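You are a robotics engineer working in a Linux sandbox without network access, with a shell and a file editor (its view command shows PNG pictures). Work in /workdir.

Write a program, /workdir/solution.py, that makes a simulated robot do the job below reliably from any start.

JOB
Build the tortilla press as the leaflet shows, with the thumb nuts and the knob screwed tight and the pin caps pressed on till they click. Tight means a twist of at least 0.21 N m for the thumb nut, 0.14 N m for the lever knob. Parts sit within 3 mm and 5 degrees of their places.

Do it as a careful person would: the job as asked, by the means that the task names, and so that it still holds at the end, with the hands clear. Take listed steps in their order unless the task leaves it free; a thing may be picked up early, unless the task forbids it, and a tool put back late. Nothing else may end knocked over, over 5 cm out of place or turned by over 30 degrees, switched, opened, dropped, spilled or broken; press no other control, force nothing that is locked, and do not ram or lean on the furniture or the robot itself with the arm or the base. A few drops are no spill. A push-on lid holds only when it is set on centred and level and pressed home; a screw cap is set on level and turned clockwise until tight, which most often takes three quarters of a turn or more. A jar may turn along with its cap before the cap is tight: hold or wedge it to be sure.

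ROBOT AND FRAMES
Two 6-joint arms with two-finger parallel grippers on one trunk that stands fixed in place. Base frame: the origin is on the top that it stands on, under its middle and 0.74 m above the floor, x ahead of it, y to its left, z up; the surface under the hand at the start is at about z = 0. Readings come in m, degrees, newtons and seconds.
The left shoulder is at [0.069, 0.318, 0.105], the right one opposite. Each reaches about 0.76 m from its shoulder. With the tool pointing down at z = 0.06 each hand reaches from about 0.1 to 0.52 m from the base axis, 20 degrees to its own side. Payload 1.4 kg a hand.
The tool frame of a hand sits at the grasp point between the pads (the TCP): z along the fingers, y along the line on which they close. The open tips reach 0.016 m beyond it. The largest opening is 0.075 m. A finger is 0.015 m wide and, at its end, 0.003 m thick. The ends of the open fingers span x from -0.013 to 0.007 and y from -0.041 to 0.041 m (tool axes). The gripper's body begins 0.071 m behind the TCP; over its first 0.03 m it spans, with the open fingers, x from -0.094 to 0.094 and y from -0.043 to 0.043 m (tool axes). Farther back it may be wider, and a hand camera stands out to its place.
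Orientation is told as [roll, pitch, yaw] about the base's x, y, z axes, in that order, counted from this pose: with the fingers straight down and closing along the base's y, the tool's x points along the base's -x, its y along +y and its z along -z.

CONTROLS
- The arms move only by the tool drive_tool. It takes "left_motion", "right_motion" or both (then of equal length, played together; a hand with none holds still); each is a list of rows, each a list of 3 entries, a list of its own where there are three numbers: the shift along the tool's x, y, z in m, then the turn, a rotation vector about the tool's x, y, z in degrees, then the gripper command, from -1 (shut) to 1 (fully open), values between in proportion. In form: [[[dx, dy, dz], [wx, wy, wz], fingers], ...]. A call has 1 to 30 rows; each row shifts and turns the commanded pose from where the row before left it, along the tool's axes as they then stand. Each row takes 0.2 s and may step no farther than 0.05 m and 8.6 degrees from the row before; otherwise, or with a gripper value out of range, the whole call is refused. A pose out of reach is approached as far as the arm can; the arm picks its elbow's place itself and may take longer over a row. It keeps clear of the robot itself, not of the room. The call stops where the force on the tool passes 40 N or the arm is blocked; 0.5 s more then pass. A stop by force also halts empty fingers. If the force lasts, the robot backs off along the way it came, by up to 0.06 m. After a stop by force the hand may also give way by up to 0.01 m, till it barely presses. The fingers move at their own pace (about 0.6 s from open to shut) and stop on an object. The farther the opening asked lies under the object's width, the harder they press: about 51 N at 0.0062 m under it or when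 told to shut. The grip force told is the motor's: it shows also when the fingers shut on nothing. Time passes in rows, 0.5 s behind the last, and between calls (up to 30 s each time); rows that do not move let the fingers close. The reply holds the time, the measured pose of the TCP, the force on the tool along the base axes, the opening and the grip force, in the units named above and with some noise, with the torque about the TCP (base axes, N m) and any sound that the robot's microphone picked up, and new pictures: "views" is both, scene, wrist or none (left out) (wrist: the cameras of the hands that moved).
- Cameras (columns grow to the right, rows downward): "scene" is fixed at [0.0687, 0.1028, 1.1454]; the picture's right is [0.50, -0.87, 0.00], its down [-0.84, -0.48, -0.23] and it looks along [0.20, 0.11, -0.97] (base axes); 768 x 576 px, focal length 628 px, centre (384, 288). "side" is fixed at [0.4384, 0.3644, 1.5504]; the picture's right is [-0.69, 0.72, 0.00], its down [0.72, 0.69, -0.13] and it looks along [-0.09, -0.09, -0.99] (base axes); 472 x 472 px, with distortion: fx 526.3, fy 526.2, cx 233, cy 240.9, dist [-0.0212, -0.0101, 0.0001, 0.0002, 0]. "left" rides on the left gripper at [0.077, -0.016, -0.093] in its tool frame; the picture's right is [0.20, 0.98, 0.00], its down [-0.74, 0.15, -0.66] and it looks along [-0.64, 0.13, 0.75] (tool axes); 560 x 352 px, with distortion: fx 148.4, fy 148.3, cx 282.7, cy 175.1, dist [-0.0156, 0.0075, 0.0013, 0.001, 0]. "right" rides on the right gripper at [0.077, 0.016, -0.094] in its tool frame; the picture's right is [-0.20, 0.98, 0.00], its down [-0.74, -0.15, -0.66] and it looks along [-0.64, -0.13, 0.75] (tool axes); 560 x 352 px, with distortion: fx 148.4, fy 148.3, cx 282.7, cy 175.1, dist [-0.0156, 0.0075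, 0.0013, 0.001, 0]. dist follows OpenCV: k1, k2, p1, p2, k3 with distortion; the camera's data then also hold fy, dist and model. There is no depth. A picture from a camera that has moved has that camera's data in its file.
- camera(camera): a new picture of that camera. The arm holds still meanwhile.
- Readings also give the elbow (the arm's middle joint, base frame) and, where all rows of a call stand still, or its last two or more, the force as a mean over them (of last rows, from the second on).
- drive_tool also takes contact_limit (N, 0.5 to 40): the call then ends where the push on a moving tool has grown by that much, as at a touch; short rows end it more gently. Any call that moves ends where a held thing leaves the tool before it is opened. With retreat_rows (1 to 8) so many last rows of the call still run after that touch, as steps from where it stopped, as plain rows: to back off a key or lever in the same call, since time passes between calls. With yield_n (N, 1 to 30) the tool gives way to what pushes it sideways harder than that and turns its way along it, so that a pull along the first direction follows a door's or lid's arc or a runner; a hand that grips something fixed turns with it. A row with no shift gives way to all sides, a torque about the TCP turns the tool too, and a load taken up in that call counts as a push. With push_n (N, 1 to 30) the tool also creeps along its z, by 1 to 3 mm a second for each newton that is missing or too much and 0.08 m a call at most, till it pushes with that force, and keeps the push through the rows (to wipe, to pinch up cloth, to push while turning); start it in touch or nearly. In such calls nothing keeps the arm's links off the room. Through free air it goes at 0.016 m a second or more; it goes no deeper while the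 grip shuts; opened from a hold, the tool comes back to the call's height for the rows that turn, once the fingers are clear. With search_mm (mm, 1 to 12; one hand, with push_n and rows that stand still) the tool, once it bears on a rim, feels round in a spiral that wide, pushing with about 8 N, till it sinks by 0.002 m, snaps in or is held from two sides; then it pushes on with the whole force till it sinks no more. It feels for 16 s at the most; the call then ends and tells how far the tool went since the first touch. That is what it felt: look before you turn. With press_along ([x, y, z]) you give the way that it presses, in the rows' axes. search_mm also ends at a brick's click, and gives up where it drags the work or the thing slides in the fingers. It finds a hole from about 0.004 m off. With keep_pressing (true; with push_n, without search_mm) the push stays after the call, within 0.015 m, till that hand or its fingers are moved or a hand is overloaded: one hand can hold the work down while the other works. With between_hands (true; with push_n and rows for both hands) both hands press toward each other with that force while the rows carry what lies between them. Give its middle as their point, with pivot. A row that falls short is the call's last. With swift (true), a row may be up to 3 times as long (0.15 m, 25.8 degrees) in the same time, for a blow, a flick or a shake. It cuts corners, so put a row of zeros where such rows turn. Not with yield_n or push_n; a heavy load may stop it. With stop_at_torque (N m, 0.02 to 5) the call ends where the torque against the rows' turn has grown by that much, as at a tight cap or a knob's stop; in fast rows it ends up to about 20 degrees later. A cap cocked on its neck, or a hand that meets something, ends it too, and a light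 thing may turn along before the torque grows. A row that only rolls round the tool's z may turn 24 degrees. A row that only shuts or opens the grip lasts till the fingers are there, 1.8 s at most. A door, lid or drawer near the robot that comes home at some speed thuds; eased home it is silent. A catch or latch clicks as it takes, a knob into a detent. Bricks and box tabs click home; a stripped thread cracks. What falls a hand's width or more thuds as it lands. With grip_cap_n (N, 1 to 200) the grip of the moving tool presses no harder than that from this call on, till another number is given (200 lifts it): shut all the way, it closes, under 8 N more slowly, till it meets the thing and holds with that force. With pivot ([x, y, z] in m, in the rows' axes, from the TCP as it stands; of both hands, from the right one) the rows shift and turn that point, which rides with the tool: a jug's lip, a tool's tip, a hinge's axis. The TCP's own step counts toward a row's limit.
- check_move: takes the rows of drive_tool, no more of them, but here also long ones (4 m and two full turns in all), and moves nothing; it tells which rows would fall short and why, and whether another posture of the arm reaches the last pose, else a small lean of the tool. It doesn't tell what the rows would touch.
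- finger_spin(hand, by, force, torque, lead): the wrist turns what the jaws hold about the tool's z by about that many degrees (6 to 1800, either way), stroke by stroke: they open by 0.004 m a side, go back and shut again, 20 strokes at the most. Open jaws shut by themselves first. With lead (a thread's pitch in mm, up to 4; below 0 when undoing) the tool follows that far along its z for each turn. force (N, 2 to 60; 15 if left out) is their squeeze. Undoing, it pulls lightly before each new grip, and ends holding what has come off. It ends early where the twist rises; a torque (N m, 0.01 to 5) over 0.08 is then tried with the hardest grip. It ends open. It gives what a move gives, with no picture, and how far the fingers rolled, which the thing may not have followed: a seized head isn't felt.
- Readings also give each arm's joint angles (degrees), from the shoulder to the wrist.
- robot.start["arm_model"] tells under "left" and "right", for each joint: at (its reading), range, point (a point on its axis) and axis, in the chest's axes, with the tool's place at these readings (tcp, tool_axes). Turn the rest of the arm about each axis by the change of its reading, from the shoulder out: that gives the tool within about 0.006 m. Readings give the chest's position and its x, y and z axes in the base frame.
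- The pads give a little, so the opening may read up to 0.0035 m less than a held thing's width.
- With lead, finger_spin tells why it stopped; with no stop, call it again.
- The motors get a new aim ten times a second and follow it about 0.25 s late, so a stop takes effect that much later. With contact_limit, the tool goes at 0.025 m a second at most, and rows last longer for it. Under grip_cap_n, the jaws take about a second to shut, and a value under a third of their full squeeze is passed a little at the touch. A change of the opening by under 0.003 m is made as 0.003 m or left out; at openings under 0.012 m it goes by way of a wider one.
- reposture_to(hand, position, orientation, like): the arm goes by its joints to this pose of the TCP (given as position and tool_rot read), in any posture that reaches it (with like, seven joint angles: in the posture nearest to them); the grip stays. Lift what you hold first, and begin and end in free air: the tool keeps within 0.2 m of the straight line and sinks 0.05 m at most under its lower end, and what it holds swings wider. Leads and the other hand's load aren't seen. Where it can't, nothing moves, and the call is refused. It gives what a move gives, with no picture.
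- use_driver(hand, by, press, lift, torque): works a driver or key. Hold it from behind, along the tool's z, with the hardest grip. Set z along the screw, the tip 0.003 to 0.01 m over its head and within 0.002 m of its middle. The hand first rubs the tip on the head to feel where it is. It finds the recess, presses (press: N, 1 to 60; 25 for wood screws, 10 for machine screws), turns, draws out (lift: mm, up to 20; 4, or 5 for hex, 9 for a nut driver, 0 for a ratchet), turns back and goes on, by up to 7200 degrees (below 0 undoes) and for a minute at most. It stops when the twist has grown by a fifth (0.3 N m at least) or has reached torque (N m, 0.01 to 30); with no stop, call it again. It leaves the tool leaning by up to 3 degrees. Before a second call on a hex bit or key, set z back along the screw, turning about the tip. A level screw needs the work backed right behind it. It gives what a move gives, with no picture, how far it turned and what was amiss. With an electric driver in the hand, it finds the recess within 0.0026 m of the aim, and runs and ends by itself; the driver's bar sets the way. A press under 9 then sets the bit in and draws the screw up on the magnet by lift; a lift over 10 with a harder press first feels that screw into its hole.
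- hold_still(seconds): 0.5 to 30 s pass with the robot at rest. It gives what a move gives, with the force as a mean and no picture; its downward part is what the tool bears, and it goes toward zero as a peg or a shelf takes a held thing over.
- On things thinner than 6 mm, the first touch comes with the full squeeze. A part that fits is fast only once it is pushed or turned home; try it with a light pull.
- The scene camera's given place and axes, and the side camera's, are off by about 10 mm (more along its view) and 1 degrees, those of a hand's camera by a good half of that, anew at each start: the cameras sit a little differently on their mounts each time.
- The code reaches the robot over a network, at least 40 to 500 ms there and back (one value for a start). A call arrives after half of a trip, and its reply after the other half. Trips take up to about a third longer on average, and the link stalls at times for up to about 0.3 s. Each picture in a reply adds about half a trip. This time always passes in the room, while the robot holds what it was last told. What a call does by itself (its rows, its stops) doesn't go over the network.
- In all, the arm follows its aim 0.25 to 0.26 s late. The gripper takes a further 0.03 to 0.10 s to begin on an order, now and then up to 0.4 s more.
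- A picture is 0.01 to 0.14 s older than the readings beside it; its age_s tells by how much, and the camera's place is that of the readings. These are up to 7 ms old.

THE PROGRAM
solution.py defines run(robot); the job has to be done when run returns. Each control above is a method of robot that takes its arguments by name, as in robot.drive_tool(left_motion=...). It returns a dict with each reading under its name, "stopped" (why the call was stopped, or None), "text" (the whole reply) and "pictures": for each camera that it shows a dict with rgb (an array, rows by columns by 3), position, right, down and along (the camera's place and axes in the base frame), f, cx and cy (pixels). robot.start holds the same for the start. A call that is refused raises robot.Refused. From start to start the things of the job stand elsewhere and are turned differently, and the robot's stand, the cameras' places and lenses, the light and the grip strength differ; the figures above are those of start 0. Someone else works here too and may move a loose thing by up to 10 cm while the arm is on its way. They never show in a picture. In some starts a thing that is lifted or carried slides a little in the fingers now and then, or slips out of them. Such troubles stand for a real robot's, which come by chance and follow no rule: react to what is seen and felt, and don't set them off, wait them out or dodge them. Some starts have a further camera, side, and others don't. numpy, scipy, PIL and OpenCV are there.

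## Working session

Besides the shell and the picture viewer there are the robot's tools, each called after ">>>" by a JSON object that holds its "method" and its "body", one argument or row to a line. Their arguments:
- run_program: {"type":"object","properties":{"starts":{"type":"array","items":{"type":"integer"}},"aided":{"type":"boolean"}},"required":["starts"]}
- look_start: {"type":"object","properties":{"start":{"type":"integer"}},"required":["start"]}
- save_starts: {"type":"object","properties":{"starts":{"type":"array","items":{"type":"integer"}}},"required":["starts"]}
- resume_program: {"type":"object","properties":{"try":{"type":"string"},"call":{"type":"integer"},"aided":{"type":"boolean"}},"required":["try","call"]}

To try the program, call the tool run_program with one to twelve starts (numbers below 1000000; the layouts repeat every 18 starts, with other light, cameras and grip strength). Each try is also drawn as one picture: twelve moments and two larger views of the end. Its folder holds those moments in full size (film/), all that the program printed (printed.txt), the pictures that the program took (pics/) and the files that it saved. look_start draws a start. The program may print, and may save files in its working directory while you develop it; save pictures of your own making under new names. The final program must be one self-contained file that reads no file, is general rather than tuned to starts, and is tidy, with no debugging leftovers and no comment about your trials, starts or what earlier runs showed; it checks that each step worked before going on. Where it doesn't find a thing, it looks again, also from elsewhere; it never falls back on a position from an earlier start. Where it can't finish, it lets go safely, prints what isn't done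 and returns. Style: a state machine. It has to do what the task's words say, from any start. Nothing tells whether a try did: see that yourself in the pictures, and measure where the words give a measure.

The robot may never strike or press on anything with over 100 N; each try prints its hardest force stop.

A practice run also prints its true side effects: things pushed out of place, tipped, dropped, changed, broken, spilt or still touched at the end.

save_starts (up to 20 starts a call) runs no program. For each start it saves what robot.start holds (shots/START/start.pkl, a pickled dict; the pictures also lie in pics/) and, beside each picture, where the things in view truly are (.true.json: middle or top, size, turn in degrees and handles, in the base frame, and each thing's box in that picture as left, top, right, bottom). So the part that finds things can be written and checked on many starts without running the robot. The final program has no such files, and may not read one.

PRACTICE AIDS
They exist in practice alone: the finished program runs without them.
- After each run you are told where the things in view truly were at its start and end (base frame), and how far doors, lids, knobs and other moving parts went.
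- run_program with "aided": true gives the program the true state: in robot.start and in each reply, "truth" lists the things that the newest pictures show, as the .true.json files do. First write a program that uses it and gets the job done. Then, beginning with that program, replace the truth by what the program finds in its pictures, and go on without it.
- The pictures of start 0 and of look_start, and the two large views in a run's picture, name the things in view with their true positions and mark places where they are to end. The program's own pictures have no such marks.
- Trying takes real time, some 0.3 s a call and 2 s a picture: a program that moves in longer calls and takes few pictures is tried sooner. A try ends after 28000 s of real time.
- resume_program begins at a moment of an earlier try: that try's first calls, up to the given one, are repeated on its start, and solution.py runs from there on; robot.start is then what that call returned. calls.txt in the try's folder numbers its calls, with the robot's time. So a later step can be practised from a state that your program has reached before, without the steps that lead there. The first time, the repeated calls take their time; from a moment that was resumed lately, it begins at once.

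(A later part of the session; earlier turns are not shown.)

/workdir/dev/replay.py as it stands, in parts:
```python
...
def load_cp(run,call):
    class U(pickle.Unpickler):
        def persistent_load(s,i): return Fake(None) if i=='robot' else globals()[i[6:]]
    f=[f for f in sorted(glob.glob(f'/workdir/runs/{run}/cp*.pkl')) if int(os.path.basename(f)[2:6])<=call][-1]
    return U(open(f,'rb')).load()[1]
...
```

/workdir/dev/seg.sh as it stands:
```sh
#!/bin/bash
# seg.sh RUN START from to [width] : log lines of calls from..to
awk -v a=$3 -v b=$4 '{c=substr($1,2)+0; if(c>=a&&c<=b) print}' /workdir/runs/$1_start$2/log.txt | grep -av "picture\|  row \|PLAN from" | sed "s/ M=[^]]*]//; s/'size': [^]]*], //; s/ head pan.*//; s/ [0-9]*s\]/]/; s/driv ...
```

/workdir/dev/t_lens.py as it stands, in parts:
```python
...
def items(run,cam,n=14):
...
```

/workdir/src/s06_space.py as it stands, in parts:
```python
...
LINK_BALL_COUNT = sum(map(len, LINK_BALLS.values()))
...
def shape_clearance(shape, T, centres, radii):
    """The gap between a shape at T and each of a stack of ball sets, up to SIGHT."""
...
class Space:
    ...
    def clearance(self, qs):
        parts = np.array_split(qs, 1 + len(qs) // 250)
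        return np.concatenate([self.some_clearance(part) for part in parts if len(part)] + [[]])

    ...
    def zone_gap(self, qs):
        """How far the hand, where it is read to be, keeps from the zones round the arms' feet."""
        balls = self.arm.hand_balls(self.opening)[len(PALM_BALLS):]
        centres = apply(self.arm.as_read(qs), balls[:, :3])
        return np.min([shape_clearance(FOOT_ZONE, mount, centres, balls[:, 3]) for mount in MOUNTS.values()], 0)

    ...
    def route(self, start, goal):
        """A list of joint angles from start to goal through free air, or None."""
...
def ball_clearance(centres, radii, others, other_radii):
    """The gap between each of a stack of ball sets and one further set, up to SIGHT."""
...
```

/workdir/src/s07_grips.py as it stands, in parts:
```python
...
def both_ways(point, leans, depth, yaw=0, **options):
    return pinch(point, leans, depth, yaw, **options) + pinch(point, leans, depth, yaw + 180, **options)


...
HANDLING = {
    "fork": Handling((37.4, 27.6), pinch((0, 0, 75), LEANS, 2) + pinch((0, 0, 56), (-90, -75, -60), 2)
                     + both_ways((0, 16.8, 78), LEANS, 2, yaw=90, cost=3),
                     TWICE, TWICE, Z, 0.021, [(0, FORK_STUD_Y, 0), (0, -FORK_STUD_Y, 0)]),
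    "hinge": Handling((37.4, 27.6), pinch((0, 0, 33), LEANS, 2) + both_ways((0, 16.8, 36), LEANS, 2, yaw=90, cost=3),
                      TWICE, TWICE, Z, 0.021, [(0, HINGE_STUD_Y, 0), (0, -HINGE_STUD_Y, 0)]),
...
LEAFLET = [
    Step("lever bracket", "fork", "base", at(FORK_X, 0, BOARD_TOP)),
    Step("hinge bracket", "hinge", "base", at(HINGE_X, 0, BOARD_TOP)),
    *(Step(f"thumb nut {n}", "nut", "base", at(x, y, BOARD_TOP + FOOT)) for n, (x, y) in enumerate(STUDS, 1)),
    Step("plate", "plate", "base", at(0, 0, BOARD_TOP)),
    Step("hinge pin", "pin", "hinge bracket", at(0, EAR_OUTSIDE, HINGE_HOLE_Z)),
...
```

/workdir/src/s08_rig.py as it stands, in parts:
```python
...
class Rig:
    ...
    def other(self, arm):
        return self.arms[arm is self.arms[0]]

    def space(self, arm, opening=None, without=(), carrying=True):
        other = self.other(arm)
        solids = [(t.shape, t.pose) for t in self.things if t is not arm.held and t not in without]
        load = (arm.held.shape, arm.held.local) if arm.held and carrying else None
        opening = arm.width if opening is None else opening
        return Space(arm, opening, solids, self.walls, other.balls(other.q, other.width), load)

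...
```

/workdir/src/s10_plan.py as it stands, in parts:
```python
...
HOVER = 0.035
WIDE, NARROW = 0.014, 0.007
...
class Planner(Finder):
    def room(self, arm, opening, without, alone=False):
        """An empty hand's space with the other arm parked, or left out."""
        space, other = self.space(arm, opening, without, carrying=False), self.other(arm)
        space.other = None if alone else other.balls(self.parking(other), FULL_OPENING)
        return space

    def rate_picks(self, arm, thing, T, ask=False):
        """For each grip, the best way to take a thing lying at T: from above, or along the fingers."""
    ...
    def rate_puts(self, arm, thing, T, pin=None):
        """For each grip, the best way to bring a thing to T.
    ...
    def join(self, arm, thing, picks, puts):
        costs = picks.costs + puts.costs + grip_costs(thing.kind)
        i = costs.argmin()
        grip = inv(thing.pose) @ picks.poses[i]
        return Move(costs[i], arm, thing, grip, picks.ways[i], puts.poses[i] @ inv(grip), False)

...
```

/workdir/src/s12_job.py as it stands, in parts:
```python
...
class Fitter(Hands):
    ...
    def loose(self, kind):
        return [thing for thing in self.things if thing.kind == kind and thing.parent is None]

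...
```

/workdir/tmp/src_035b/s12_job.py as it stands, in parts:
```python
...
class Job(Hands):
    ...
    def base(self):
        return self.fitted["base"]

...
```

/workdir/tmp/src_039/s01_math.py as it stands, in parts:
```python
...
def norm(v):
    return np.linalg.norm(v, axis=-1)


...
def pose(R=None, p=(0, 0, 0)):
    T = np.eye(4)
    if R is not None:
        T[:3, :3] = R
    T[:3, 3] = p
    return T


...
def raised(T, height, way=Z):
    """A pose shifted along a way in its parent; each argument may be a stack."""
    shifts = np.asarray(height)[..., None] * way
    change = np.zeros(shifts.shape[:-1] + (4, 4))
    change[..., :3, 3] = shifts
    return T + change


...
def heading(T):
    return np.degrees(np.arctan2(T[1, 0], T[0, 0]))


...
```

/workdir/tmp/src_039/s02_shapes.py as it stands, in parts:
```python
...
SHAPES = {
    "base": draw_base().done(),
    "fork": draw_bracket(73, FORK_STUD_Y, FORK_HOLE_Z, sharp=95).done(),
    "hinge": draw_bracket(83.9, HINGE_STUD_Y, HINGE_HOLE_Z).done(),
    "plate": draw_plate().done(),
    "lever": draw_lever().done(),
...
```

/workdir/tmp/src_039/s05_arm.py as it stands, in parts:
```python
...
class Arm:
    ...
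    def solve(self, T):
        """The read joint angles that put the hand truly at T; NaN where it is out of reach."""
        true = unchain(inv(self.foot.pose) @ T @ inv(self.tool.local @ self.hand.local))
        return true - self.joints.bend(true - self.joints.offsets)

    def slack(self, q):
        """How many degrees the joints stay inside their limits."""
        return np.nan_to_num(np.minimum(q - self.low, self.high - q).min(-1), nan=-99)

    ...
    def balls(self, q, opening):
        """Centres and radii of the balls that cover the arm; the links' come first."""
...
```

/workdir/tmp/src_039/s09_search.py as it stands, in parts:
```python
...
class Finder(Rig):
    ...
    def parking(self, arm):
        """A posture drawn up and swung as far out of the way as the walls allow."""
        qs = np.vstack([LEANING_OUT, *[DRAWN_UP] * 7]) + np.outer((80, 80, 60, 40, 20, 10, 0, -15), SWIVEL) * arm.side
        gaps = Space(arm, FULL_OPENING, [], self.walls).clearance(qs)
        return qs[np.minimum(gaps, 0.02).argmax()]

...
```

```bash
cd /workdir; bash dev/sum.sh 041 78 | tail -22; bash dev/sum.sh 041 80 | tail -12; cat dev/replay.py; cat src/s06_space.py
```

```text
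== 041_start78 [823 2417s]
 47:R0.2 s-0.1/0.7 L0.8 [leverB] 73:R0.5 s0.4x6/1.5 L1.5 [hingeB] 113:R0.0 s-0.2/0.2 L0.3 T108x22 L0.4 [nut 1] 207:L0.0 s-0.8x7/0.8 L0.8 T84x28 L0.1 [nut 2] 331:L0.2 s0.3x5/0.3 L0.3 T132x18 L0.9 [nut 3] 442:R0.3 s0.2/0.8 L0.8 T144x17 L0.5 [nut 4] 547:L3.3 s-0.9/1.1 L1.0 [plate] 581:L1.1 s0.9x7 L1.2 [hinge pin] 616:R3.8 s-0.9 (snap) L0.2 a-1.65 a-1.62 s0.8/1.1 RETAKEN a-0.94 a-0.89 [hinge cap] 701:R0.2 s0.1/1.4 L1.6 [wear pad] 725:R0.8~ 743:R0.6 s0.3/1.8 L1.6 [lever] 772:L0.9 s0.4x9 L1.4 [lever pin] 818:R2.2
  818 TROUBLE no free way for the left arm
    RECOVER 819:R2.2
  819 TROUBLE no free way for the left arm
    RECOVER 820:R2.2
  820 TROUBLE no free way for the left arm
    RECOVER 821:R2.2
  821 TROUBLE no free way for the left arm
    RECOVER 822:R2.2
  822 TROUBLE no free way for the left arm
   
== 041_start80 [600 1660s]
 32:L0.2 s0.6/0.8 L0.6 [leverB] 65:L0.4 s0.4/0.8 L0.9 [hingeB] 93:L0.0 s-0.5/0.6 L0.7 T120x20 L1.4 [nut 1] 170:L0.0 s-0.7/0.9 L1.0 T156x15 L0.4 [nut 2] 234:L0.0 s-0.2/0.0 L0.1 T180x14 L0.2 [nut 3] 316:L0.1 s-0.3/0.5 L0.5 T180x14 L0.2 [nut 4] 397:L4.3~ 417:L0.1 s-0.2x5/0.7 L0.7 [plate] 453:L0.4 s0.3x6 L0.9 [hinge pin] 483:R6.8 s-1.3 (snap) L0.3 a0.4 a0.38 [hinge cap] 544:R0.6~ 565:L0.2 s0.7/0.7 L0.9 [wear pad]
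  595 TROUBLE no grip takes the lever to its place
    RECOVER
  596 TROUBLE no grip takes the lever to its place
    RECOVER
  597 TROUBLE no grip takes the lever to its place
    RECOVER
  598 TROUBLE no grip takes the lever to its place
    RECOVER
  599 TROUBLE no grip takes the lever to its place
   
from t_s2 import *
def views(run):
    vs=sorted(glob.glob(f'/workdir/runs/{run}/view*.pkl'))
    fs=sorted((f for f in glob.glob(f'/workdir/runs/{run}/pics/*.png') if '/000_' not in f),key=lambda f:int(os.path.basename(f).split('_')[0]))
    return {int(v[-8:-4]):(v,f) for v,f in zip(vs,fs)}
def load_view(vf):
    v=pickle.load(open(vf[0],'rb')); d=dict(v['data']); d['rgb']=cv2.imread(vf[1])[...,::-1].copy(); return v,Picture(d)
def load_cp(run,call):
    class U(pickle.Unpickler):
        def persistent_load(s,i): return Fake(None) if i=='robot' else globals()[i[6:]]
    f=[f for f in sorted(glob.glob(f'/workdir/runs/{run}/cp*.pkl')) if int(os.path.basename(f)[2:6])<=call][-1]
    return U(open(f,'rb')).load()[1]
def rig_at(run,call,vs=None):
    "the last checkpoint before a view, with arms and things set as they were at that view"
    vs=vs or views(run); call=max(c for c in vs if c<=call); v,p=load_view(vs[call]); job=load_cp(run,call)
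    pool=job.things+job.missing; job.things=[]
    for k,T,fitted in v['things']:
        t=min((t for t in pool if t.kind==k),key=lambda t:norm(t.pose[:3,3]-T[:3,3])); pool.remove(t); job.things.append(t); t.want=T
    job.missing=pool
    for a in job.arms:
        q,a.width,C,H,held=v['arms'][a.name]; a.joints.move_to(q); a.aim=q; a.opening=a.width; a.hand.local=inv(a.tool.pose)@H; a.camera.local=inv(H)@C
        a.held=None if held is None else job.things[held]
        if a.held: a.held.parent=a.hand
    for t in sorted(job.things,key=lambda t:t.parent is not None): t.local=t.want if t.parent is None else inv(t.parent.pose)@t.want
    return job,v,p
# ---------------------------------------------------------------------------------------------
# Keeping clear of things
# ---------------------------------------------------------------------------------------------

SIGHT = 0.04
ROOMY = 0.015
JOINT_PACE = np.array([1.6, 1.6, 1.3, 1, 1, 1])
WALL_WAYS = np.array([X, Y, -Y])
LINK_BALL_COUNT = sum(map(len, LINK_BALLS.values()))


def shape_distance(shape, points):
    """How far points, given in a shape's frame, lie outside its boxes."""
    nearest = np.full(len(points), np.inf)
    for middle, half, rounding in shape.boxes:
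        x, y, z = (np.abs(points - middle) - half + (rounding, rounding, 0)).T
        flat = np.hypot(np.maximum(x, 0), np.maximum(y, 0)) + np.minimum(np.maximum(x, y), 0) - rounding
        outside = np.hypot(np.maximum(flat, 0), np.maximum(z, 0))
        nearest = np.minimum(nearest, outside + np.minimum(np.maximum(flat, z), 0))
    return nearest


def shape_clearance(shape, T, centres, radii):
    """The gap between a shape at T and each of a stack of ball sets, up to SIGHT."""
    gaps = np.full(len(centres), SIGHT)
    local = apply(inv(T), centres)
    beyond = np.abs(local - shape.middle) - (shape.high - shape.low) / 2
    sets, balls = np.nonzero(np.maximum(np.maximum(beyond[..., 0], beyond[..., 1]), beyond[..., 2])
                             < radii + SIGHT)
    np.minimum.at(gaps, sets, shape_distance(shape, local[sets, balls]) - radii[balls])
    return gaps


class Space:
    """What one arm has to keep clear of.

    solids: (shape, pose) pairs. load: the (shape, pose in the hand) of what is carried.
    walls: how far they stand along WALL_WAYS. other: the other arm's balls.
    """

    def __init__(self, arm, opening, solids, walls, other=None, load=None):
        self.arm, self.opening, self.walls, self.other, self.load = arm, opening, walls, other, load
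        self.solids = solids + [(STAND, np.eye(4))]
        self.skeleton = np.vstack([apply(T, shape.skeleton) for shape, T in self.solids])

    def clearance(self, qs):
        parts = np.array_split(qs, 1 + len(qs) // 250)
        return np.concatenate([self.some_clearance(part) for part in parts if len(part)] + [[]])

    def some_clearance(self, qs):
        centres, radii = self.arm.balls(qs, self.opening)
        gaps = np.full(len(qs), SIGHT)
        if self.load:
            shape, seat = self.load
            held = self.arm.frames(qs)[-1] @ seat
            load, none = apply(held, shape.skeleton), np.zeros(len(shape.skeleton))
            centres, radii = np.concatenate([centres, load], 1), np.r_[radii, none]
            gaps = shape_clearance(STAND, np.eye(4), load, none + ROOMY)
            offsets = self.skeleton - apply(held, shape.middle)[:, None]
            sets, points = np.nonzero((offsets ** 2).sum(-1) < (shape.radius + SIGHT) ** 2)
            local = np.einsum("ni,nij->nj", offsets[sets, points], held[sets, :3, :3]) + shape.middle
            np.minimum.at(gaps, sets, shape_distance(shape, local))
        gaps = np.minimum(gaps, (centres[..., 2] - radii).min(1))
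        gaps = np.minimum(gaps, (self.walls - centres @ WALL_WAYS.T - radii[:, None]).min((1, 2)))
        low, high = centres.min((0, 1)) - 0.1, centres.max((0, 1)) + 0.1
        for shape, T in self.solids:
            middle = apply(T, shape.middle)
            if norm(middle - np.clip(middle, low, high)) < shape.radius:
                first = 2 if shape is STAND else 0
                gaps = np.minimum(gaps, shape_clearance(shape, T, centres[:, first:], radii[first:]))
        far_balls = slice(LINK_BALL_COUNT, None)
        for i in range(4):
            own = norm(centres[:, far_balls] - centres[:, i:i + 1]) - radii[far_balls] - radii[i]
            gaps = np.minimum(gaps, own.min(1))
        if self.other:
            gaps = np.minimum(gaps, ball_clearance(centres, radii, *self.other))
        return gaps

    def zone_gap(self, qs):
        """How far the hand, where it is read to be, keeps from the zones round the arms' feet."""
        balls = self.arm.hand_balls(self.opening)[len(PALM_BALLS):]
        centres = apply(self.arm.as_read(qs), balls[:, :3])
        return np.min([shape_clearance(FOOT_ZONE, mount, centres, balls[:, 3]) for mount in MOUNTS.values()], 0)

    def rate(self, poses, ways, length):
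        """A cost for standing at each of poses and leaving it along its way; inf if impossible."""
        distances = (0, 0.004, length / 2, length)
        stops = raised(poses.reshape(-1, 1, 4, 4), distances, np.reshape(ways, (-1, 1, 3)))
        qs = self.arm.solve(stops)
        slack = self.arm.slack(qs).min(1)
        slack[np.nan_to_num(np.abs(np.diff(qs, axis=1)).max((1, 2))) > 30] = -99
        costs = np.full(len(stops), np.inf)
        good = np.flatnonzero(slack > 1.5)
        gaps = self.clearance(qs[good].reshape(-1, 6)).reshape(len(good), len(distances))
        cramped = 3 * (1 - np.minimum(gaps[:, 1:].min(1) / 0.008, 1)) ** 2
        strained = 2 * (1 - np.minimum(slack[good] / 10, 1)) ** 2 + 0.3 * (qs[good, 0, 5] / 90) ** 2
        barred = 5 * ramp(np.minimum(self.zone_gap(qs[good, 0]), self.zone_gap(qs[good, -1])), 0.02, -0.015)
        costs[good] = np.where(gaps.min(1) > 0.3 * MM, cramped + strained + barred, np.inf)
        for mishap in self.arm.mishaps:
            errors = inv(mishap) @ stops[:, 0]
            costs += 3 * ramp(norm(errors[:, :3, 3]), 0.09, 0.04) * ramp(np.trace(errors, axis1=1, axis2=2), 3.7, 4)
        return costs.reshape(poses.shape[:-2])

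    def nudged(self, q, way):
        """Joint angles near q with the hand shifted by about way."""
        for _ in range(3):
            J = body_jacobian(q) * np.r_[1, 1, 1, 0.05, 0.05, 0.05][:, None]
            J[:, (q > self.arm.high - 3) | (q < self.arm.low + 3)] = 0
            wanted = np.r_[way @ chain(q)[-1][:3, :3] / 3, 0, 0, 0]
            q = q + np.linalg.solve(J.T @ J + 2e-7 * np.eye(6), J.T @ wanted)
            q = np.clip(q, self.arm.low + 2, self.arm.high - 2)
        return q

    def route(self, start, goal):
        """A list of joint angles from start to goal through free air, or None."""
        ends = np.array([start, goal])
        end_gaps, end_zone_gaps = self.clearance(ends) - 0.5 * MM, self.zone_gap(ends) - 1 * MM
        end_points = self.arm.frames(ends)[-1][:, :3, 3]
        if end_gaps[1] < -1.5 * MM:
            return None

        def passable(qs, margin):
            away = norm(self.arm.frames(qs)[-1][:, None, :3, 3] - end_points)
            return ((self.clearance(qs) >= np.minimum((end_gaps + 0.12 * away).min(1), margin))
                    & (self.zone_gap(qs) >= np.minimum((end_zone_gaps + 0.2 * away).min(1), margin + 0.01)))

        line = start + np.outer((0, 0.15, 0.35, 0.5, 0.65, 0.85, 1), goal - start)
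        nodes = [self.nudged(q, Z * height) for q in line for height in (0.025, 0.055, 0.09, 0.14, 0.2)]
        nodes += [self.nudged(q, np.r_[aside, height]) for q in ends[np.minimum(end_gaps, end_zone_gaps) < ROOMY]
                  for aside in disc(0.045, corners=8) for height in (0, 0.04)]
        random = np.random.default_rng(0)
        for margin, extra in ((ROOMY, 0), (ROOMY / 2, 60), (ROOMY / 3, 200), (ROOMY / 6, 200)):
            scattered = np.array(nodes)[random.integers(len(nodes), size=extra)]
            scattered = scattered + random.normal(0, 1, (extra, 6)) * (12, 12, 12, 18, 18, 25)
            vias = np.vstack([nodes, scattered[self.arm.slack(scattered) > 2]])
            path = self.search(np.vstack([ends, vias[passable(vias, margin)]]),
                               lambda qs: passable(qs, margin).all())
            if path is not None:
                return path
        return None

    def search(self, nodes, passable):
        """The shortest passable way from the first node to the second; edges are tried lazily."""
        heights = self.arm.frames(nodes)[-1][:, 2, 3]
        lengths = norm((nodes[:, None] - nodes) * JOINT_PACE)
        costs = lengths ** 1.1 * (1 + (8 if self.load else 1) * np.maximum.outer(heights, heights)) + 15
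        tried = np.zeros(costs.shape, bool)
        for _ in range(150):
            before = dijkstra(costs, indices=0, return_predecessors=True)[1]
            if before[1] < 0:
                return None
            order = [1]
            while order[0] != 0:
                order.insert(0, before[order[0]])
            for a, b in zip(order, order[1:]):
                if not tried[a, b]:
                    tried[a, b] = tried[b, a] = True
                    if not passable(np.linspace(nodes[a], nodes[b], int(lengths[a, b] / 2) + 3)):
                        costs[a, b] = costs[b, a] = 0
                        break
            else:
                return nodes[order]
        return None


def ball_clearance(centres, radii, others, other_radii):
    """The gap between each of a stack of ball sets and one further set, up to SIGHT."""
    gaps = np.full(len(centres), SIGHT)
    low = (others - other_radii[:, None]).min(0) - SIGHT
    high = (others + other_radii[:, None]).max(0) + SIGHT
    sets, balls = np.nonzero(norm(centres - np.clip(centres, low, high)) < radii)
    if len(sets):
        between_balls = cdist(centres[sets, balls], others) - other_radii
        np.minimum.at(gaps, sets, between_balls.min(1) - radii[balls])
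    return gaps
```

```bash
cd /workdir; cat src/s08_rig.py; bash dev/seg.sh 041 78 812 819 170 | grep -v "^\[8..\] see" | tail -22
```

```text
# ---------------------------------------------------------------------------------------------
# Moving and looking
# ---------------------------------------------------------------------------------------------

SHUT = 0.0
STICTION = np.array([0.7, 1.3, 0.9, 1.5, 1.5, 1.5])
FADING = np.linspace(1, 0, 14) * np.resize((1, -1), 14)
GOOD_FIT = 0.2


def quiet_dither(q):
    """A joint wiggle that frees every joint from its friction and moves the TCP least."""
    wiggles = grid(*[(1, -1)] * 6) * STICTION
    motion = wiggles @ body_jacobian(q).T * (1, 1, 1, 0.03, 0.03, 0.03)
    return wiggles[norm(motion).argmin()]


def rows_for(arm, plan):
    """The robot's rows for a list of (aim, opening), from the arm's present aim."""
    poses = arm.as_read(np.array([arm.aim] + [aim for aim, _ in plan]))
    steps = [untwist(inv(a) @ b) for a, b in zip(poses, poses[1:])]
    return [[step[:3].tolist(), (step[3:] / DEG).tolist(), float(np.clip(2 * opening / FULL_OPENING - 1, -1, 1))]
            for step, (_, opening) in zip(steps, plan)]


class Rig:
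    """The robot and what it believes about the room."""

    def __init__(self, robot):
        self.robot, self.reply = robot, robot.start
        self.belief = Belief()
        self.arms = [Arm(self.belief, name, robot.start) for name in SIDES]
        self.things, self.snaps = [], 0
        balls = [arm.balls(arm.q, arm.width) for arm in self.arms]
        self.walls = np.max([(centres @ WALL_WAYS.T + radii[:, None]).max(0) for centres, radii in balls], 0)

    def other(self, arm):
        return self.arms[arm is self.arms[0]]

    def space(self, arm, opening=None, without=(), carrying=True):
        other = self.other(arm)
        solids = [(t.shape, t.pose) for t in self.things if t is not arm.held and t not in without]
        load = (arm.held.shape, arm.held.local) if arm.held and carrying else None
        opening = arm.width if opening is None else opening
        return Space(arm, opening, solids, self.walls, other.balls(other.q, other.width), load)

    def call(self, control, **arguments):
        try:
            self.reply = getattr(self.robot, control)(**arguments)
        except self.robot.Refused as refusal:
            raise Trouble(f"{control} was refused: {refusal}")
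        self.snaps += "snap" in self.reply["text"]
        for arm in self.arms:
            arm.take_reading(self.reply)
        return self.reply

    def permits(self, arm, qs):
        """Asks the robot whether it would take a hand through these joint angles."""
        rows = rows_for(arm, [(q, arm.opening) for q in qs])
        return "fall short" not in self.robot.check_move(**{arm.name + "_motion": rows})["text"]

    def drive(self, plans, **options):
        """Plays (aim, opening) lists, one for each arm given. Tells why it stopped, if it did."""
        count = max(map(len, plans.values()))
        for first in range(0, count, 30):
            motions = {}
            for arm, plan in plans.items():
                part = (plan + plan[-1:] * (count - len(plan)))[first:first + 30]
                motions[arm.name + "_motion"] = rows_for(arm, part)
                arm.aim, arm.opening = part[-1]
            reply = self.call("drive_tool", **motions, **options)
            stopped = reply["stopped"] or ("as far as the arm can" in reply["text"] and "it fell short")
            if stopped:
                for arm in plans:
                    arm.aim, arm.aim_known = arm.q, False
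                return stopped
        return None

    def rows_through(self, arm, qs, stride, start=None):
        """A plan through joint angles in steps of at most stride (m), from the present aim."""
        plan, last = [], arm.aim if start is None else start
        for q in qs:
            fine = np.linspace(last, arm.command(q), 9)
            tools = chain(fine)[-1]
            steps = np.array([apart(a, b) for a, b in zip(tools, tools[1:])]).max(0) * 8
            count = int(np.ceil(max(steps[0] / stride, steps[1] / min(8.2, stride * 400), 1e-6)))
            plan += [(aim, arm.opening) for aim in np.linspace(last, fine[-1], count + 1)[1:]]
            last = fine[-1]
        return plan

    def reach(self, arm, T):
        q = arm.solve(T)
        if not np.all(arm.slack(q) > -1):
            raise Trouble(f"the {arm.name} hand cannot reach there")
        return q

    def line(self, arm, T):
        """Joint angles along the straight way from where the hand is to T."""
        count = 1 + int(apart(arm.hand.pose, T)[0] / 0.015)
        return self.reach(arm, between(arm.hand.pose, T, np.arange(1, count + 1) / count))

    def slide(self, arm, T, stride=0.01, **options):
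        return self.drive({arm: self.rows_through(arm, self.line(arm, T), stride)}, **options)

    def set_fingers(self, arm, opening):
        if self.drive({arm: [(arm.aim, opening)] * 2}):
            raise Trouble("the fingers were stopped")

    def resume_aim(self, arm):
        """Tells the arm a pose outright, so that the relative rows start from a known one."""
        arm.bias = np.zeros(6)
        q = arm.command(arm.q)
        T = arm.as_read(q)
        angles = Rotation.from_matrix((T @ DOWN)[:3, :3]).as_euler("xyz", degrees=True)
        with suppress(Trouble):
            self.call("reposture_to", hand=arm.name, position=T[:3, 3].tolist(), orientation=angles.tolist(),
                      like=list(self.reply[arm.name + "_joint angles"]))
            arm.aim, arm.aim_known = q, True

    def travel(self, arm, q, opening=None):
        """Goes to joint angles through free air; the fingers close at once, or open once there is room."""
        if not arm.aim_known or np.abs(arm.bias).max() > 1:
            self.resume_aim(arm)
        space = self.space(arm, None if opening is None else min(opening, arm.width))
        path = space.route(arm.q, q)
        if path is None:
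            arm.mishaps.append(arm.frames(q)[-1])
            raise Trouble(f"no free way for the {arm.name} arm")
        plan = [(arm.aim, arm.opening)]
        for a, b in zip(path, path[1:]):
            pieces = np.linspace(a, b, 2 + int(norm((b - a) * JOINT_PACE) / 22))
            gaps = space.clearance(np.linspace(a, b, 3 * len(pieces) - 2))
            for i, piece in enumerate(pieces[1:]):
                stride = np.clip(0.012 + gaps[3 * i:3 * i + 4].min(), 0.015, 0.035 if arm.held else 0.048)
                plan += self.rows_through(arm, [piece], stride, plan[-1][0])
        if opening is not None:
            aims = np.array([aim for aim, _ in plan])
            cramped = (opening > arm.width + 1 * MM) & (self.space(arm, opening).clearance(aims) < 0.006)
            first = np.flatnonzero(cramped).max(initial=-3) + 3
            plan[first:] = [(aim, opening) for aim in aims[min(first, len(aims) - 1):]]
        stopped = self.drive({arm: plan})
        if stopped or np.abs(arm.q - q).max() > 10:
            arm.aim_known = False
            raise Trouble(f"the {arm.name} arm did not get through: {stopped}")

    def miss(self, arm, T):
        """How far the hand is from T; with a part in it, how far across its way that part's keys are."""
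        if arm.held is None:
            return max(apart(arm.hand.pose, T)[0], apart(arm.hand.pose, T)[1] * 0.5 * MM)
        how, error = HANDLING[arm.held.kind], inv(T @ arm.held.local) @ arm.held.pose
        misses = (apply(error, how.keys) - how.keys) * how.weights
        return max(norm(misses).max(), apart(arm.hand.pose, T)[1] * 0.5 * MM)

    def settle(self, arm, T, tolerance, tries=5):
        """Brings the hand to rest at T nearby, wiggling the joints out of their friction."""
        q = self.reach(arm, T)
        for _ in range(tries):
            if self.miss(arm, T) < tolerance:
                return True
            wiggle = quiet_dither(q)
            plan = self.rows_through(arm, self.line(arm, T), 0.01)[:-1]
            if self.drive({arm: plan + [(arm.command(q) + wiggle * share, arm.opening) for share in FADING]}):
                raise Trouble(f"the {arm.name} hand met something")
            arm.bias = np.clip(arm.bias + 0.8 * (q - arm.q), -4, 4)
        return self.miss(arm, T) < tolerance

    def screen(self, viewer, but=()):
        """A test for which points, given in a camera's frame, are hidden from it or nearly so."""
        into = inv(viewer.pose)
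        solids = [(t.shape, into @ t.pose) for t in self.things if t not in but] + [(STAND, into)]
        centres, radii = [], []
        for arm in self.arms:
            own = arm.camera is viewer
            balls = arm.balls(arm.q, arm.width)
            centres.append(apply(into, balls[0][:LINK_BALL_COUNT if own else None]))
            radii.append(balls[1][:LINK_BALL_COUNT if own else None])
            if own and arm.hand not in but:
                hand = into @ arm.hand.pose
                solids += [(FINGERS[s], hand @ shift(y=s * arm.width / 2)) for s in (-1, 1)] + [(PALM, hand)]
        centres, radii = np.vstack(centres), np.concatenate(radii)
        solids = [(shape, inv(T), apply(T, shape.middle), shape.radius + 0.002) for shape, T in solids]

        def hidden(points):
            far = norm(points)
            along = np.clip(points @ centres.T / far[:, None], 0, far[:, None])
            mask = ((centres ** 2).sum(1) - 2 * along * (points @ centres.T) / far[:, None] + along ** 2
                    < radii ** 2).any(1)
            for shape, U, middle, radius in solids:
                ahead = points @ middle / far
                near = ~mask & (middle @ middle - ahead ** 2 < radius ** 2) & (ahead - radius < far)
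                if near.any():
                    mask[near] = shape.hides(U[:3, 3], apply(U, points[near]), 1 * MM)
            return mask
        return hidden

    def leeway(self, thing):
        """How a thing may have moved unnoticed: in the fingers, or where it stands loose."""
        for arm in self.arms:
            if arm.held is thing:
                swing = 4 if thing.shape.radius > 0.03 else 0.3
                return thing.looseness((2.5, 0.2, 2.5), (0.4, swing, 0.4), arm.hand.pose @ shift(z=0.008))
        if thing.parent is None:
            return thing.looseness((2, 2, 0.1), (0.05, 0.05, 12 if thing.kind == "cap" else 1.5))
        return None

    def may_have_swung(self, thing):
        return thing.kind in SWIVELLING and self.belief.relation(thing.parent, thing)[2][5, 5] > (0.3 * DEG) ** 2

    def assembly(self, thing):
        """A thing with all that is fitted to it and has not swung, and their shape as one."""
        members = [thing]
        for member in members:
            members += [t for t in self.things if t.parent is member and not self.may_have_swung(t)]
        if len(members) == 1:
            return members, thing.shape
        shape = Shape()
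        for member in members:
            shape.join(member.shape, inv(thing.pose) @ member.pose)
        return members, shape.done()

    def observe(self, picture, viewer, thing, leeway=None, plausible=lambda T: True):
        """Fits a thing, with all that is fitted to it, where it is expected; believes a good fit."""
        members, shape = self.assembly(thing)
        T, _, prior = self.belief.relation(viewer, thing)
        hidden = self.screen(viewer, members)
        fit, looser = fit_shape(picture, shape, T, prior, hidden), np.zeros((6, 6))
        for freedom, margin in () if leeway is None else ((leeway, 0.01), (12 * leeway, 0.05)):
            moved = fit_shape(picture, shape, T, prior + freedom, hidden)
            if moved and moved.score > GOOD_FIT and moved.size > 25 and plausible(T @ twist(moved.offset)):
                gain = (moved.score - (fit.score if fit else 0) - margin) * moved.size
                before, after = (painted_share(picture, thing.kind, U, hidden) for U in (T, T @ twist(moved.offset)))
                if gain > 3 and after > before - 0.2 and evidence(moved, prior + freedom) > evidence(moved, prior) + 2:
                    fit, looser = moved, freedom
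        if fit is None or fit.score < GOOD_FIT or fit.size < 15 or not plausible(T @ twist(fit.offset)):
            return None
        thing.blur(looser)
        self.belief.absorb(viewer, thing, fit)
        return fit

    def picture(self, camera):
        return Picture(self.robot.camera(camera=camera)["pictures"][camera])

    def wrist_picture(self, arm):
        """A picture from a hand that has come to rest; the first ones also tell how its camera sits."""
        for _ in range(4):
            before = arm.hand.pose
            self.drive({arm: [(arm.aim, arm.opening)]}, views="wrist")
            if apart(before, arm.hand.pose)[0] < 2 * MM:
                break
        picture = Picture(self.reply["pictures"][arm.name])
        if arm.finger_fits < 5 and arm.held is None:
            T, _, prior = self.belief.relation(arm.camera, arm.hand)
            fit = fit_shape(picture, draw_finger_lines(arm.side, arm.width), T, prior,
                            self.screen(arm.camera, [arm.hand]))
            if fit and fit.score > 0.35:
                self.belief.absorb(arm.camera, arm.hand, fit)
                arm.finger_fits += 1
        return picture


[812] l n=10 p=[245.35 -5.27 110.22] lag=[-0.09 2.3 -1.87] dq=[-0.23 0.35 0.09 0.88 0.22 -0.34] F=[0.1, 0.3, -0.6] w=21.0/56.6 
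[812] WORK 0.4 [-1.47 0.42 -1.39 0.53 0.38 -0.11]
[812] SHORT 0.4
[813] l n=4 p=[244.89 -4.33 109.6 ] lag=[0.2 1.4 -0.8] dq=[-0.22 0.16 -0.06 0.18 0.39 -0.04] F=[0.3, -0.1, -0.7] w=29.0/0.0 
[814] l n=6 p=[224.16 13.74 127.26] lag=[0.16 1.32 -4.54] dq=[-0.02 0.36 0.42 -0.32 -0.18 0.17] F=[0.9, -0.9, -0.9] w=29.0/0.2 
[816] SITS check_seat True 1.4 [-0.09 1.28 -0.41 0.17 0.37 0.3 ]
[816] STATE tick_off lever pin
[817] hold_still {seconds: 0.5} 
[817] CHECKPOINT tick_off done=12
[817] STATE choose lever cap
[818] SCAN found [] missing [] 0.9s
[818] MOVE right 2.2 [407.14 -179.44 11.13] way [0. 0. 1.] grip [-0. -8. 8. -107. 107. 35.] 1.1s
[818] STATE fetch lever cap
[818] TROUBLE no free way for the left arm
[818] STATE recover lever cap
[818] STATE choose lever cap
[819] SCAN found [] missing [] 0.8s
[819] MOVE right 2.2 [407.14 -179.44 11.13] way [0. 0. 1.] grip [0. -8. 8. -107. 107. 35.] 1.1s
[819] STATE fetch lever cap
[819] TROUBLE no free way for the left arm
[819] STATE recover lever cap
[819] STATE choose lever cap
```

```bash
cd /workdir/dev; export OMP_NUM_THREADS=1; cat > t_78.py <<'E'
from replay import *
import time
job=load_cp('041_start78',817)
arm=job.arms[0]; sp=job.space(arm)
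print(arm.q.round(1), arm.hand.pose[:3,3], arm.width, job.walls)
print('clear',sp.clearance(arm.q[None]),'zone',sp.zone_gap(arm.q[None]),'slack',arm.slack(arm.q))
q=job.parking(arm); print(q, sp.clearance(q[None]), sp.zone_gap(q[None]))
c,r=arm.balls(arm.q[None],arm.width)
for sh,T in sp.solids:
    g=shape_clearance(sh,T,c,r)[0]
    if g<0.03: print([k for k,v in SHAPES.items() if v is sh] or 'STAND', round(g*1000,1))
print('other',ball_clearance(c,r,*sp.other))
far=slice(LINK_BALL_COUNT,None)
print('own',[ (norm(c[:,far]-c[:,i:i+1])-r[far]-r[i]).min().round(4) for i in range(4)])
o=job.other(arm); print(o.q.round(1), o.hand.pose[:3,3])
t=time.time(); print(sp.route(arm.q,q), time.time()-t)
sp.other=None
t=time.time(); print(sp.route(arm.q,q), time.time()-t)
E
python t_78.py
```

```text
[-80.  -12.5  38.9  22.5  32.3  32.8] [0.2242 0.0137 0.1274] 0.029 [0.744  0.6599 0.7384]
clear [0.0154] zone [0.04] slack 46.08348279046005
[ 80. -22.  -8.  78.   0.   0.] [0.04] [0.04]
['fork'] 25.8
['pin'] 15.4
STAND 2.6
other [0.04]
own [np.float64(0.1197), np.float64(0.143), np.float64(0.1786), np.float64(0.2006)]
[ 44.9  16.  -16.7  76.8 -16.1 102.1] [ 0.3502 -0.0082  0.1918]
None 10.327706336975098
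[[-80.0257 -12.4657  38.9165  22.4582  32.3293  32.8269]
 [-80.2598 -14.7063  35.9426  25.7894  32.749   33.6265]
 [-24.1841 -16.6511  18.5006  44.7005  21.2387  21.9194]
 [ 23.8624 -18.5116   3.4853  60.9927  11.4647  11.8496]
 [ 80.     -22.      -8.      78.       0.       0.    ]] 0.17052698135375977
```

```bash
cd /workdir/dev; export OMP_NUM_THREADS=1; cat > t_80.py <<'E'
from replay import *
import time
job=load_cp('041_start80',595)
lever=job.loose('lever')[0]; print(lever.pose[:3,3], heading(lever.pose), job.walls)
for t in job.things: print(t.kind, (t.centre*1000).round(), round(heading(t.pose)))
T=job.base.pose@LEAFLET[10].seat
for arm in job.arms:
    p=job.rate_picks(arm,lever,lever.pose); u=job.rate_puts(arm,lever,T)
    print(arm.name,'picks',np.isfinite(p.costs).sum(),p.costs.min(),'puts',np.isfinite(u.costs).sum(),u.costs.min())
    print(np.flatnonzero(np.isfinite(p.costs)), p.costs[np.isfinite(p.costs)].round(1))
E
python t_80.py; ls ../runs/041_start80 | head -30; cat ../src/s05_arm.py | sed -n 1,140p
```

```text
[ 0.6081 -0.1101 -0.0001] 122.05657336718687 [0.7352 0.9515 0.4465]
plate [367. 255.  58.] 0
leaflet [623. 256. 131.] 0
hinge [463. 256.  51.] 0
lever [ 608. -110.   17.] 122
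pad [336. 255.  85.] 0
fork [227. 254.  72.] 0
cap [463. 228.  62.] 0
nut [463. 323.  38.] 0
knob [394.  38.  17.] 0
nut [463. 187.  38.] 0
nut [227. 197.  38.] 0
nut [227. 311.  38.] 0
cap [460.  86.  11.] 18
pin [416. 422.  11.] 3
base [345. 254.  20.] 0
rest [387. 409.   7.] -176
pin [463. 261.  62.] 0
left picks 0 inf puts 20 0.0026434216243370044
[] []
right picks 0 inf puts 0 inf
[] []
calls.txt
cp0031_81.30.pkl
cp0064_168.40.pkl
cp0092_239.50.pkl
cp0115_291.90.pkl
cp0168_450.60.pkl
cp0169_451.90.pkl
cp0190_499.40.pkl
cp0232_646.40.pkl
cp0233_647.60.pkl
cp0261_714.10.pkl
cp0314_899.30.pkl
cp0315_900.50.pkl
cp0345_973.00.pkl
cp0395_1145.00.pkl
cp0396_1146.20.pkl
cp0416_1194.50.pkl
cp0452_1287.50.pkl
cp0482_1360.10.pkl
cp0537_1500.80.pkl
cp0543_1517.20.pkl
cp0564_1567.30.pkl
cp0594_1646.10.pkl
cp0600_1659.90.pkl
film
film.png
joints.txt
log.txt
ov0004_472.jpg
ov0007_560.jpg
# ---------------------------------------------------------------------------------------------
# The arms. Joint angles are the six that move, counted alike for both arms.
# ---------------------------------------------------------------------------------------------

SIDES = {"left": 1, "right": -1}
MOUNTS = {name: shift(0.06, 0.3 * side, 0.105) for name, side in SIDES.items()}
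DOWN = np.diag([-1.0, 1.0, -1.0, 1.0])
JOINT_AXES = (2, 1, 1, 1, 2, 0)
LINKS = (shift(), shift(0.02), shift(z=0.264), shift(0.245, 0, 0.06), shift(0.074), shift())
FLANGE = shift(0.1663, 0, -0.044) @ turn(1, 90)
UPPER_ARM, FOREARM, FOREARM_ANGLE = 0.264, np.hypot(0.245, 0.06), np.arctan2(0.06, 0.245)
GRAVITY = -9.81 * Z
LINK_WEIGHTS = [(1, (0, 0, 0.132), 1.2 * GRAVITY), (2, (0.12, 0, 0.05), 0.9 * GRAVITY),
                (3, (0.06, 0, 0.04), 0.45 * GRAVITY), (4, (0.02, 0, 0), 0.35 * GRAVITY),
                (6, (-0.035, 0, -0.1), 0.7 * GRAVITY)]
NM_PER_DEGREE = np.array([1.4, 1.4, 1.4, 0.175, 0.175, 0.175])
SAG_PER_NM = np.array([0, 0.05, 0.05, 0.45, 0.9, 0.2])
SWIVEL_PLAY = 0.11
CAMERA_AXES = np.array([[0.2024, 0.9793, 0], [-0.7387, 0.1523, -0.6566], [-0.643, 0.1324, 0.7544]])
FULL_OPENING = 0.075
PINCH = np.array([0, 0, 0.01])

# Balls that cover the arm, as (x, y, z, radius) in a link's frame, and those of one finger (mm).
LINK_BALLS = {
    1: [(0, 0, z, 0.05) for z in (0.06, 0.12, 0.18, 0.23)],
    2: [(0, 0, 0, 0.06), (0, 0, 0.055, 0.055)] + [(x, 0, 0.06, 0.045) for x in (0.06, 0.11, 0.16, 0.21)],
    3: [(0, 0, 0, 0.048), (0.03, 0, 0.06, 0.038), (0.074, 0, 0.04, 0.04), (0.074, 0, 0.075, 0.043)],
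}
FINGER_BALLS = np.array([
    (x, r, z, r) for z, r, back, count in ((14.4, 1.5, -6.5, 3), (8, 2.1, -11.5, 4), (2, 2.6, -17, 4),
                                           (-5, 3.2, -23.5, 4), (-13, 4, -31, 4), (-23, 6, -41, 4),
                                           (-34, 8.5, -52, 3), (-47, 12, -66, 3), (-62, 12.7, -80, 3))
    for x in np.linspace(back + r, 6.2 - r, count)]) * MM
PALM_BALLS = np.array(
    [(x, y, -86, 16) for x in (-72, -51, -30, -9) for y in (-31, -10, 10, 31)]
    + [(x, y, z, 4) for x in (-85, 4) for y in (-44, 44) for z in (-75, -97)]) * MM
MOTOR_BALLS = np.array([(-44, 0, z, 34) for z in (-110, -135, -160, -185)]) * MM


def chain(q):
    """The frames of the six links and of the tool in the arm's foot; q may be a stack."""
    q = np.asarray(q, float)
    frames, T = [], np.eye(4)
    for i, (link, axis) in enumerate(zip(LINKS, JOINT_AXES)):
        T = T @ link @ turn(axis, q[..., i])
        frames.append(T)
    return frames + [T @ FLANGE]


def shoulder_and_elbow(out, up):
    """The two angles (radians) that bring the forearm's end there; NaN where it is too far."""
    far = np.hypot(out, up)
    with np.errstate(invalid="ignore"):
        shoulder = np.arccos((UPPER_ARM ** 2 + far ** 2 - FOREARM ** 2) / (2 * UPPER_ARM * far))
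        elbow = np.arccos((UPPER_ARM ** 2 + FOREARM ** 2 - far ** 2) / (2 * UPPER_ARM * FOREARM))
    return np.arctan2(out, up) - shoulder, np.pi / 2 - elbow + FOREARM_ANGLE


def unchain(T):
    """The joint angles for tool poses given in the arm's foot."""
    wrist = T @ inv(FLANGE)
    x, y, z = np.moveaxis(wrist[..., :3, 3], -1, 0)
    swivel = np.arctan2(y, x)
    M = turn(2, -swivel / DEG) @ wrist
    pitch = np.arctan2(-M[..., 2, 0], M[..., 0, 0])
    pitch = np.where(pitch < -np.pi / 2, pitch + 2 * np.pi, pitch)
    shoulder, elbow = shoulder_and_elbow(np.hypot(x, y) - 0.02 - 0.074 * np.cos(pitch),
                                         z + 0.074 * np.sin(pitch))
    return np.stack([swivel, shoulder, elbow, pitch - shoulder - elbow,
                     np.arcsin(np.clip(M[..., 1, 0], -1, 1)),
                     np.arctan2(-M[..., 1, 2], M[..., 1, 1])], -1) / DEG


def body_jacobian(q):
    """The tool's twist, in its own axes, for a degree of each joint."""
    *links, tool = chain(q)
    columns = [adjoint(inv(tool) @ link)[:, 3 + axis] for link, axis in zip(links, JOINT_AXES)]
    return np.array(columns).T * DEG


def joint_torques(q, forces):
    """The joints' torques under forces, each a link's number, a point in it and a vector."""
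    frames = chain(q)
    torques = np.zeros(np.shape(q))
    for link, centre, force in forces:
        point = apply(frames[link], centre)
        for joint in range(min(link + 1, 6)):
            (x, y, z), axis = (point - frames[joint][..., :3, 3]).T, frames[joint][..., :3, JOINT_AXES[joint]].T
            torques[..., joint] += (axis[0] * (y * force[2] - z * force[1]) + axis[1] * (z * force[0] - x * force[2])
                                    + axis[2] * (x * force[1] - y * force[0])).T
    return torques


class Joints(Frame):
    """The tool in the arm's foot: the read angles plus their offsets, sag and gear play."""

    def __init__(self, belief, foot, q):
        self.offsets, self.sag = np.zeros(6), SAG_PER_NM.copy()
        self.q, self.play, self.load = q, 0.0, []
        deviations = np.r_[0.5, 1, 1.5, 2.5, 2, 3.5, SAG_PER_NM * 0.3 + 0.005]
        super().__init__(belief, foot, None, np.diag(deviations ** 2))
        self.move_to(q)

    def bend(self, q):
        return self.offsets + self.sag * joint_torques(q, LINK_WEIGHTS + self.load) + np.eye(6)[0] * self.play

    def own_jacobian(self):
        J = body_jacobian(self.q + self.bend(self.q))
        return np.c_[J, J * joint_torques(self.q, LINK_WEIGHTS + self.load)]

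    def correct(self, error):
        self.offsets, self.sag = self.offsets + error[:6], self.sag + error[6:]
        self.move_to(self.q)

    def move_to(self, q):
        self.play = np.clip(self.play - (q[0] - self.q[0]), -SWIVEL_PLAY, SWIVEL_PLAY)
        self.q = q
        self.local = chain(q + self.bend(q))[-1]


class Arm:
    def __init__(self, belief, name, reply):
        self.name, self.side, self.mount = name, SIDES[name], MOUNTS[name]
        self.low = np.array([-160.5 - 12.5 * self.side, -88, -68, -88, -88, -118])
        self.high = np.array([160.5 - 12.5 * self.side, 118, 85, 88, 88, 118])
        self.aim = self.read_angles(reply)
        self.foot = Frame(belief, None, self.mount, spread((7, 7, 3), (0.7, 0.7, 0.5)))
        self.joints = Joints(belief, self.foot, self.aim)
        self.tool = Frame(belief, self.joints, shift(), spread((0.2, 0.2, 0.4), 0.08))
        self.hand = Frame(belief, self.tool, shift(), spread(0.4, 0.12))
        axes = CAMERA_AXES * np.array([[self.side, 1, 1], [1, self.side, 1], [1, self.side, 1]])
        seat = pose(Rotation.from_matrix(axes.T).as_matrix(), (0.0777, -0.016 * self.side, -0.0943))
        self.camera = Frame(belief, self.hand, seat, spread((3.5, 4.5, 9), 0.4))
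        self.lens = Picture(reply["pictures"][name])
        self.opening = self.width = reply[name + "_width"]
        self.held, self.mishaps = None, []
        self.aim_known = False
        self.bias = np.zeros(6)
        self.finger_fits = 0
```

```bash
cd /workdir/dev; export OMP_NUM_THREADS=1; sed -n 140,214p ../src/s05_arm.py; grep -n "lever" ../runs/041_start80/log.txt | grep -i "FOUND\|FORGET\|MOVED" | head; cat >> t_80.py <<'E'
print('---')
how=HANDLING['lever']
for arm in job.arms:
    sp=job.room(arm,how.width+WIDE,[lever])
    for x in (-100,-85,-60,-30,0,30,60,85):
      row=[]
      for g in both_ways((x,0,12),range(-75,61,15),8):
        P=lever.pose@g.pose; q=arm.solve(raised(P,(0,HOVER)))
        s=arm.slack(q)
        if s[0]>-5: row.append(f"{s[0]:.0f}/{s[1]:.0f}/{sp.clearance(q[:1])[0]*1000:.0f}")
        else: row.append('.')
      print(arm.name,x,' '.join(row))
E
python t_80.py | sed -n '/---/,$p'; python - <<'E'
import json
for s in (8,):
    for t in json.load(open(f'/workdir/shots/{s}/pics/000_scene.true.json'))['things'] if False else []: print(t)
import glob
print(glob.glob('/workdir/shots/8/*'),glob.glob('/workdir/shots/8/pics/*'))
E
```

```text
    @property
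    def q(self):
        return self.joints.q

    def read_angles(self, reply):
        roll, pitch, yaw = reply[self.name + "_tool_rot"]
        T = shift(*reply[self.name + "_position"]) @ turn(2, yaw) @ turn(1, pitch) @ turn(0, roll) @ DOWN
        q = unchain(inv(self.mount) @ T)
        if not np.isfinite(q).all():
            a, s = reply[self.name + "_joint angles"], -self.side
            q = np.array([s * a[0], a[1], a[3] - 90, a[4], -s * (a[5] - 90), s * a[6]])
        return q

    def take_reading(self, reply):
        q = self.read_angles(reply)
        moved = np.abs(q - self.q)
        self.width = reply[self.name + "_width"]
        self.joints.move_to(q)
        if moved.max() > 0.12:
            keep = np.exp(-moved.max() / 15 - 0.03)
            swivel = body_jacobian(q)[:, 0] * min(moved[0], 0.06)
            self.hand.local = twist(untwist(self.hand.local) * keep)
            self.hand.blur(spread(0.4, 0.12) * (1 - keep ** 2) + np.outer(swivel, swivel) * keep, keep)

    @contextmanager
    def supposing(self, q):
        """Believes for a while that the arm stands at other joint angles."""
        joints = self.joints
        before = joints.q, joints.play, joints.local
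        joints.move_to(q)
        yield
        joints.q, joints.play, joints.local = before

    def as_read(self, q):
        """The tool pose that the robot reads, and is told, for joint angles."""
        return self.mount @ chain(q)[-1]

    def command(self, q, push=None):
        """The aim that brings the soft joints to q under their load, pushing with a force if told."""
        aim = q + self.bias - joint_torques(q, self.joints.load) / NM_PER_DEGREE
        if push is not None:
            aim += joint_torques(q, [(6, PINCH, push)]) * (1 / NM_PER_DEGREE + self.joints.sag)
        return aim

    def frames(self, q):
        """Where the links and the hand truly are at read joint angles."""
        frames = [self.foot.pose @ T for T in chain(q + self.joints.bend(q))]
        return frames[:-1] + [frames[-1] @ self.tool.local @ self.hand.local]

    def solve(self, T):
        """The read joint angles that put the hand truly at T; NaN where it is out of reach."""
        true = unchain(inv(self.foot.pose) @ T @ inv(self.tool.local @ self.hand.local))
        return true - self.joints.bend(true - self.joints.offsets)

    def slack(self, q):
        """How many degrees the joints stay inside their limits."""
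        return np.nan_to_num(np.minimum(q - self.low, self.high - q).min(-1), nan=-99)

    def hand_balls(self, opening):
        """The balls that cover the hand; the palm's come first."""
        lens = self.camera.local[:3, 3] - self.camera.local[:3, 2] * 0.011
        stalk = [np.r_[lens + share * ((-0.044, 0, -0.12) - lens), 0.009] for share in (0.22, 0.4, 0.58)]
        finger = FINGER_BALLS + (0, opening / 2, 0, 0)
        return np.vstack([PALM_BALLS, finger, finger * (1, -1, 1, 1), MOTOR_BALLS, np.r_[lens, 0.024], stalk])

    def balls(self, q, opening):
        """Centres and radii of the balls that cover the arm; the links' come first."""
        frames = self.frames(q)
        groups = [(frames[i], np.array(balls)) for i, balls in LINK_BALLS.items()]
        groups.append((frames[-1], self.hand_balls(opening)))
        return (np.concatenate([apply(T, balls[:, :3]) for T, balls in groups], -2),
                np.concatenate([balls[:, 3] for _, balls in groups]))


4:[3 2s] SCAN found [('plate', [529.0, 669.0]), ('leaflet', [620.0, 255.0]), ('hinge', [254.0, 542.0]), ('lever', [602.0, -111.0]), ('pad', [428.0, -178.0]), ('fork', [80.0, 119.0]), ('cap', [346.0, 85.0]), ('nut', [494.0, 421.0]), ('knob', [390.0, 38.0]), ('nut', [450.0, 40.0]), ('nut', [281.0, 18.0]), ('nut', [253.0, 426.0]), ('cap', [456.0, 87.0]), ('pin', [415.0, 424.0])] missing ['base', 'rest', 'pin'] 5.5s
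---
left -100 . . . . . . . . . . . . . . . . . . . .
left -85 . . . . . . . . . . . . . . . . . . . .
left -60 . . . . . . . . . . 6/1/-70 . . . . . . . . .
left -30 . . . . . . . . . . 31/30/-70 . . . . . . . . .
left 0 . . . . . . . . . . 46/45/-70 23/17/-36 . . . . . . . .
left 30 . . . . . . . . . . 58/57/-70 40/36/-36 . . . . . . . .
left 60 . . . . . . . . . . 56/57/-70 52/49/-36 22/13/-0 . . . . . . .
left 85 . . . . . . . . . . 53/56/-70 61/58/-36 36/30/-9 . . . . . . .
right -100 . . . . . . . . . . . . . . . . . . . .
right -85 . . . . . . . . . . . . . . . . . . . .
right -60 . . . . . . . . . . . . . . . . . . . .
right -30 . . . . . . . . . . . . . . . . . . . .
right 0 . . . . . . . . . . . . . . . . . . . .
right 30 . . . . . . . . . . . . . . . . . . . .
right 60 . . . . . . . . . . . . . . . . . . . .
right 85 . . . . . . . . . . . . . . . . . . . .
['/workdir/shots/8/start.pkl', '/workdir/shots/8/pics'] ['/workdir/shots/8/pics/000_scene.png', '/workdir/shots/8/pics/000_left.json', '/workdir/shots/8/pics/000_left.png', '/workdir/shots/8/pics/000_side.true.json', '/workdir/shots/8/pics/000_scene.json', '/workdir/shots/8/pics/000_scene.true.json', '/workdir/shots/8/pics/000_right.true.json', '/workdir/shots/8/pics/000_right.png', '/workdir/shots/8/pics/000_left.true.json', '/workdir/shots/8/pics/000_side.json', '/workdir/shots/8/pics/000_right.json', '/workdir/shots/8/pics/000_side.png']
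```

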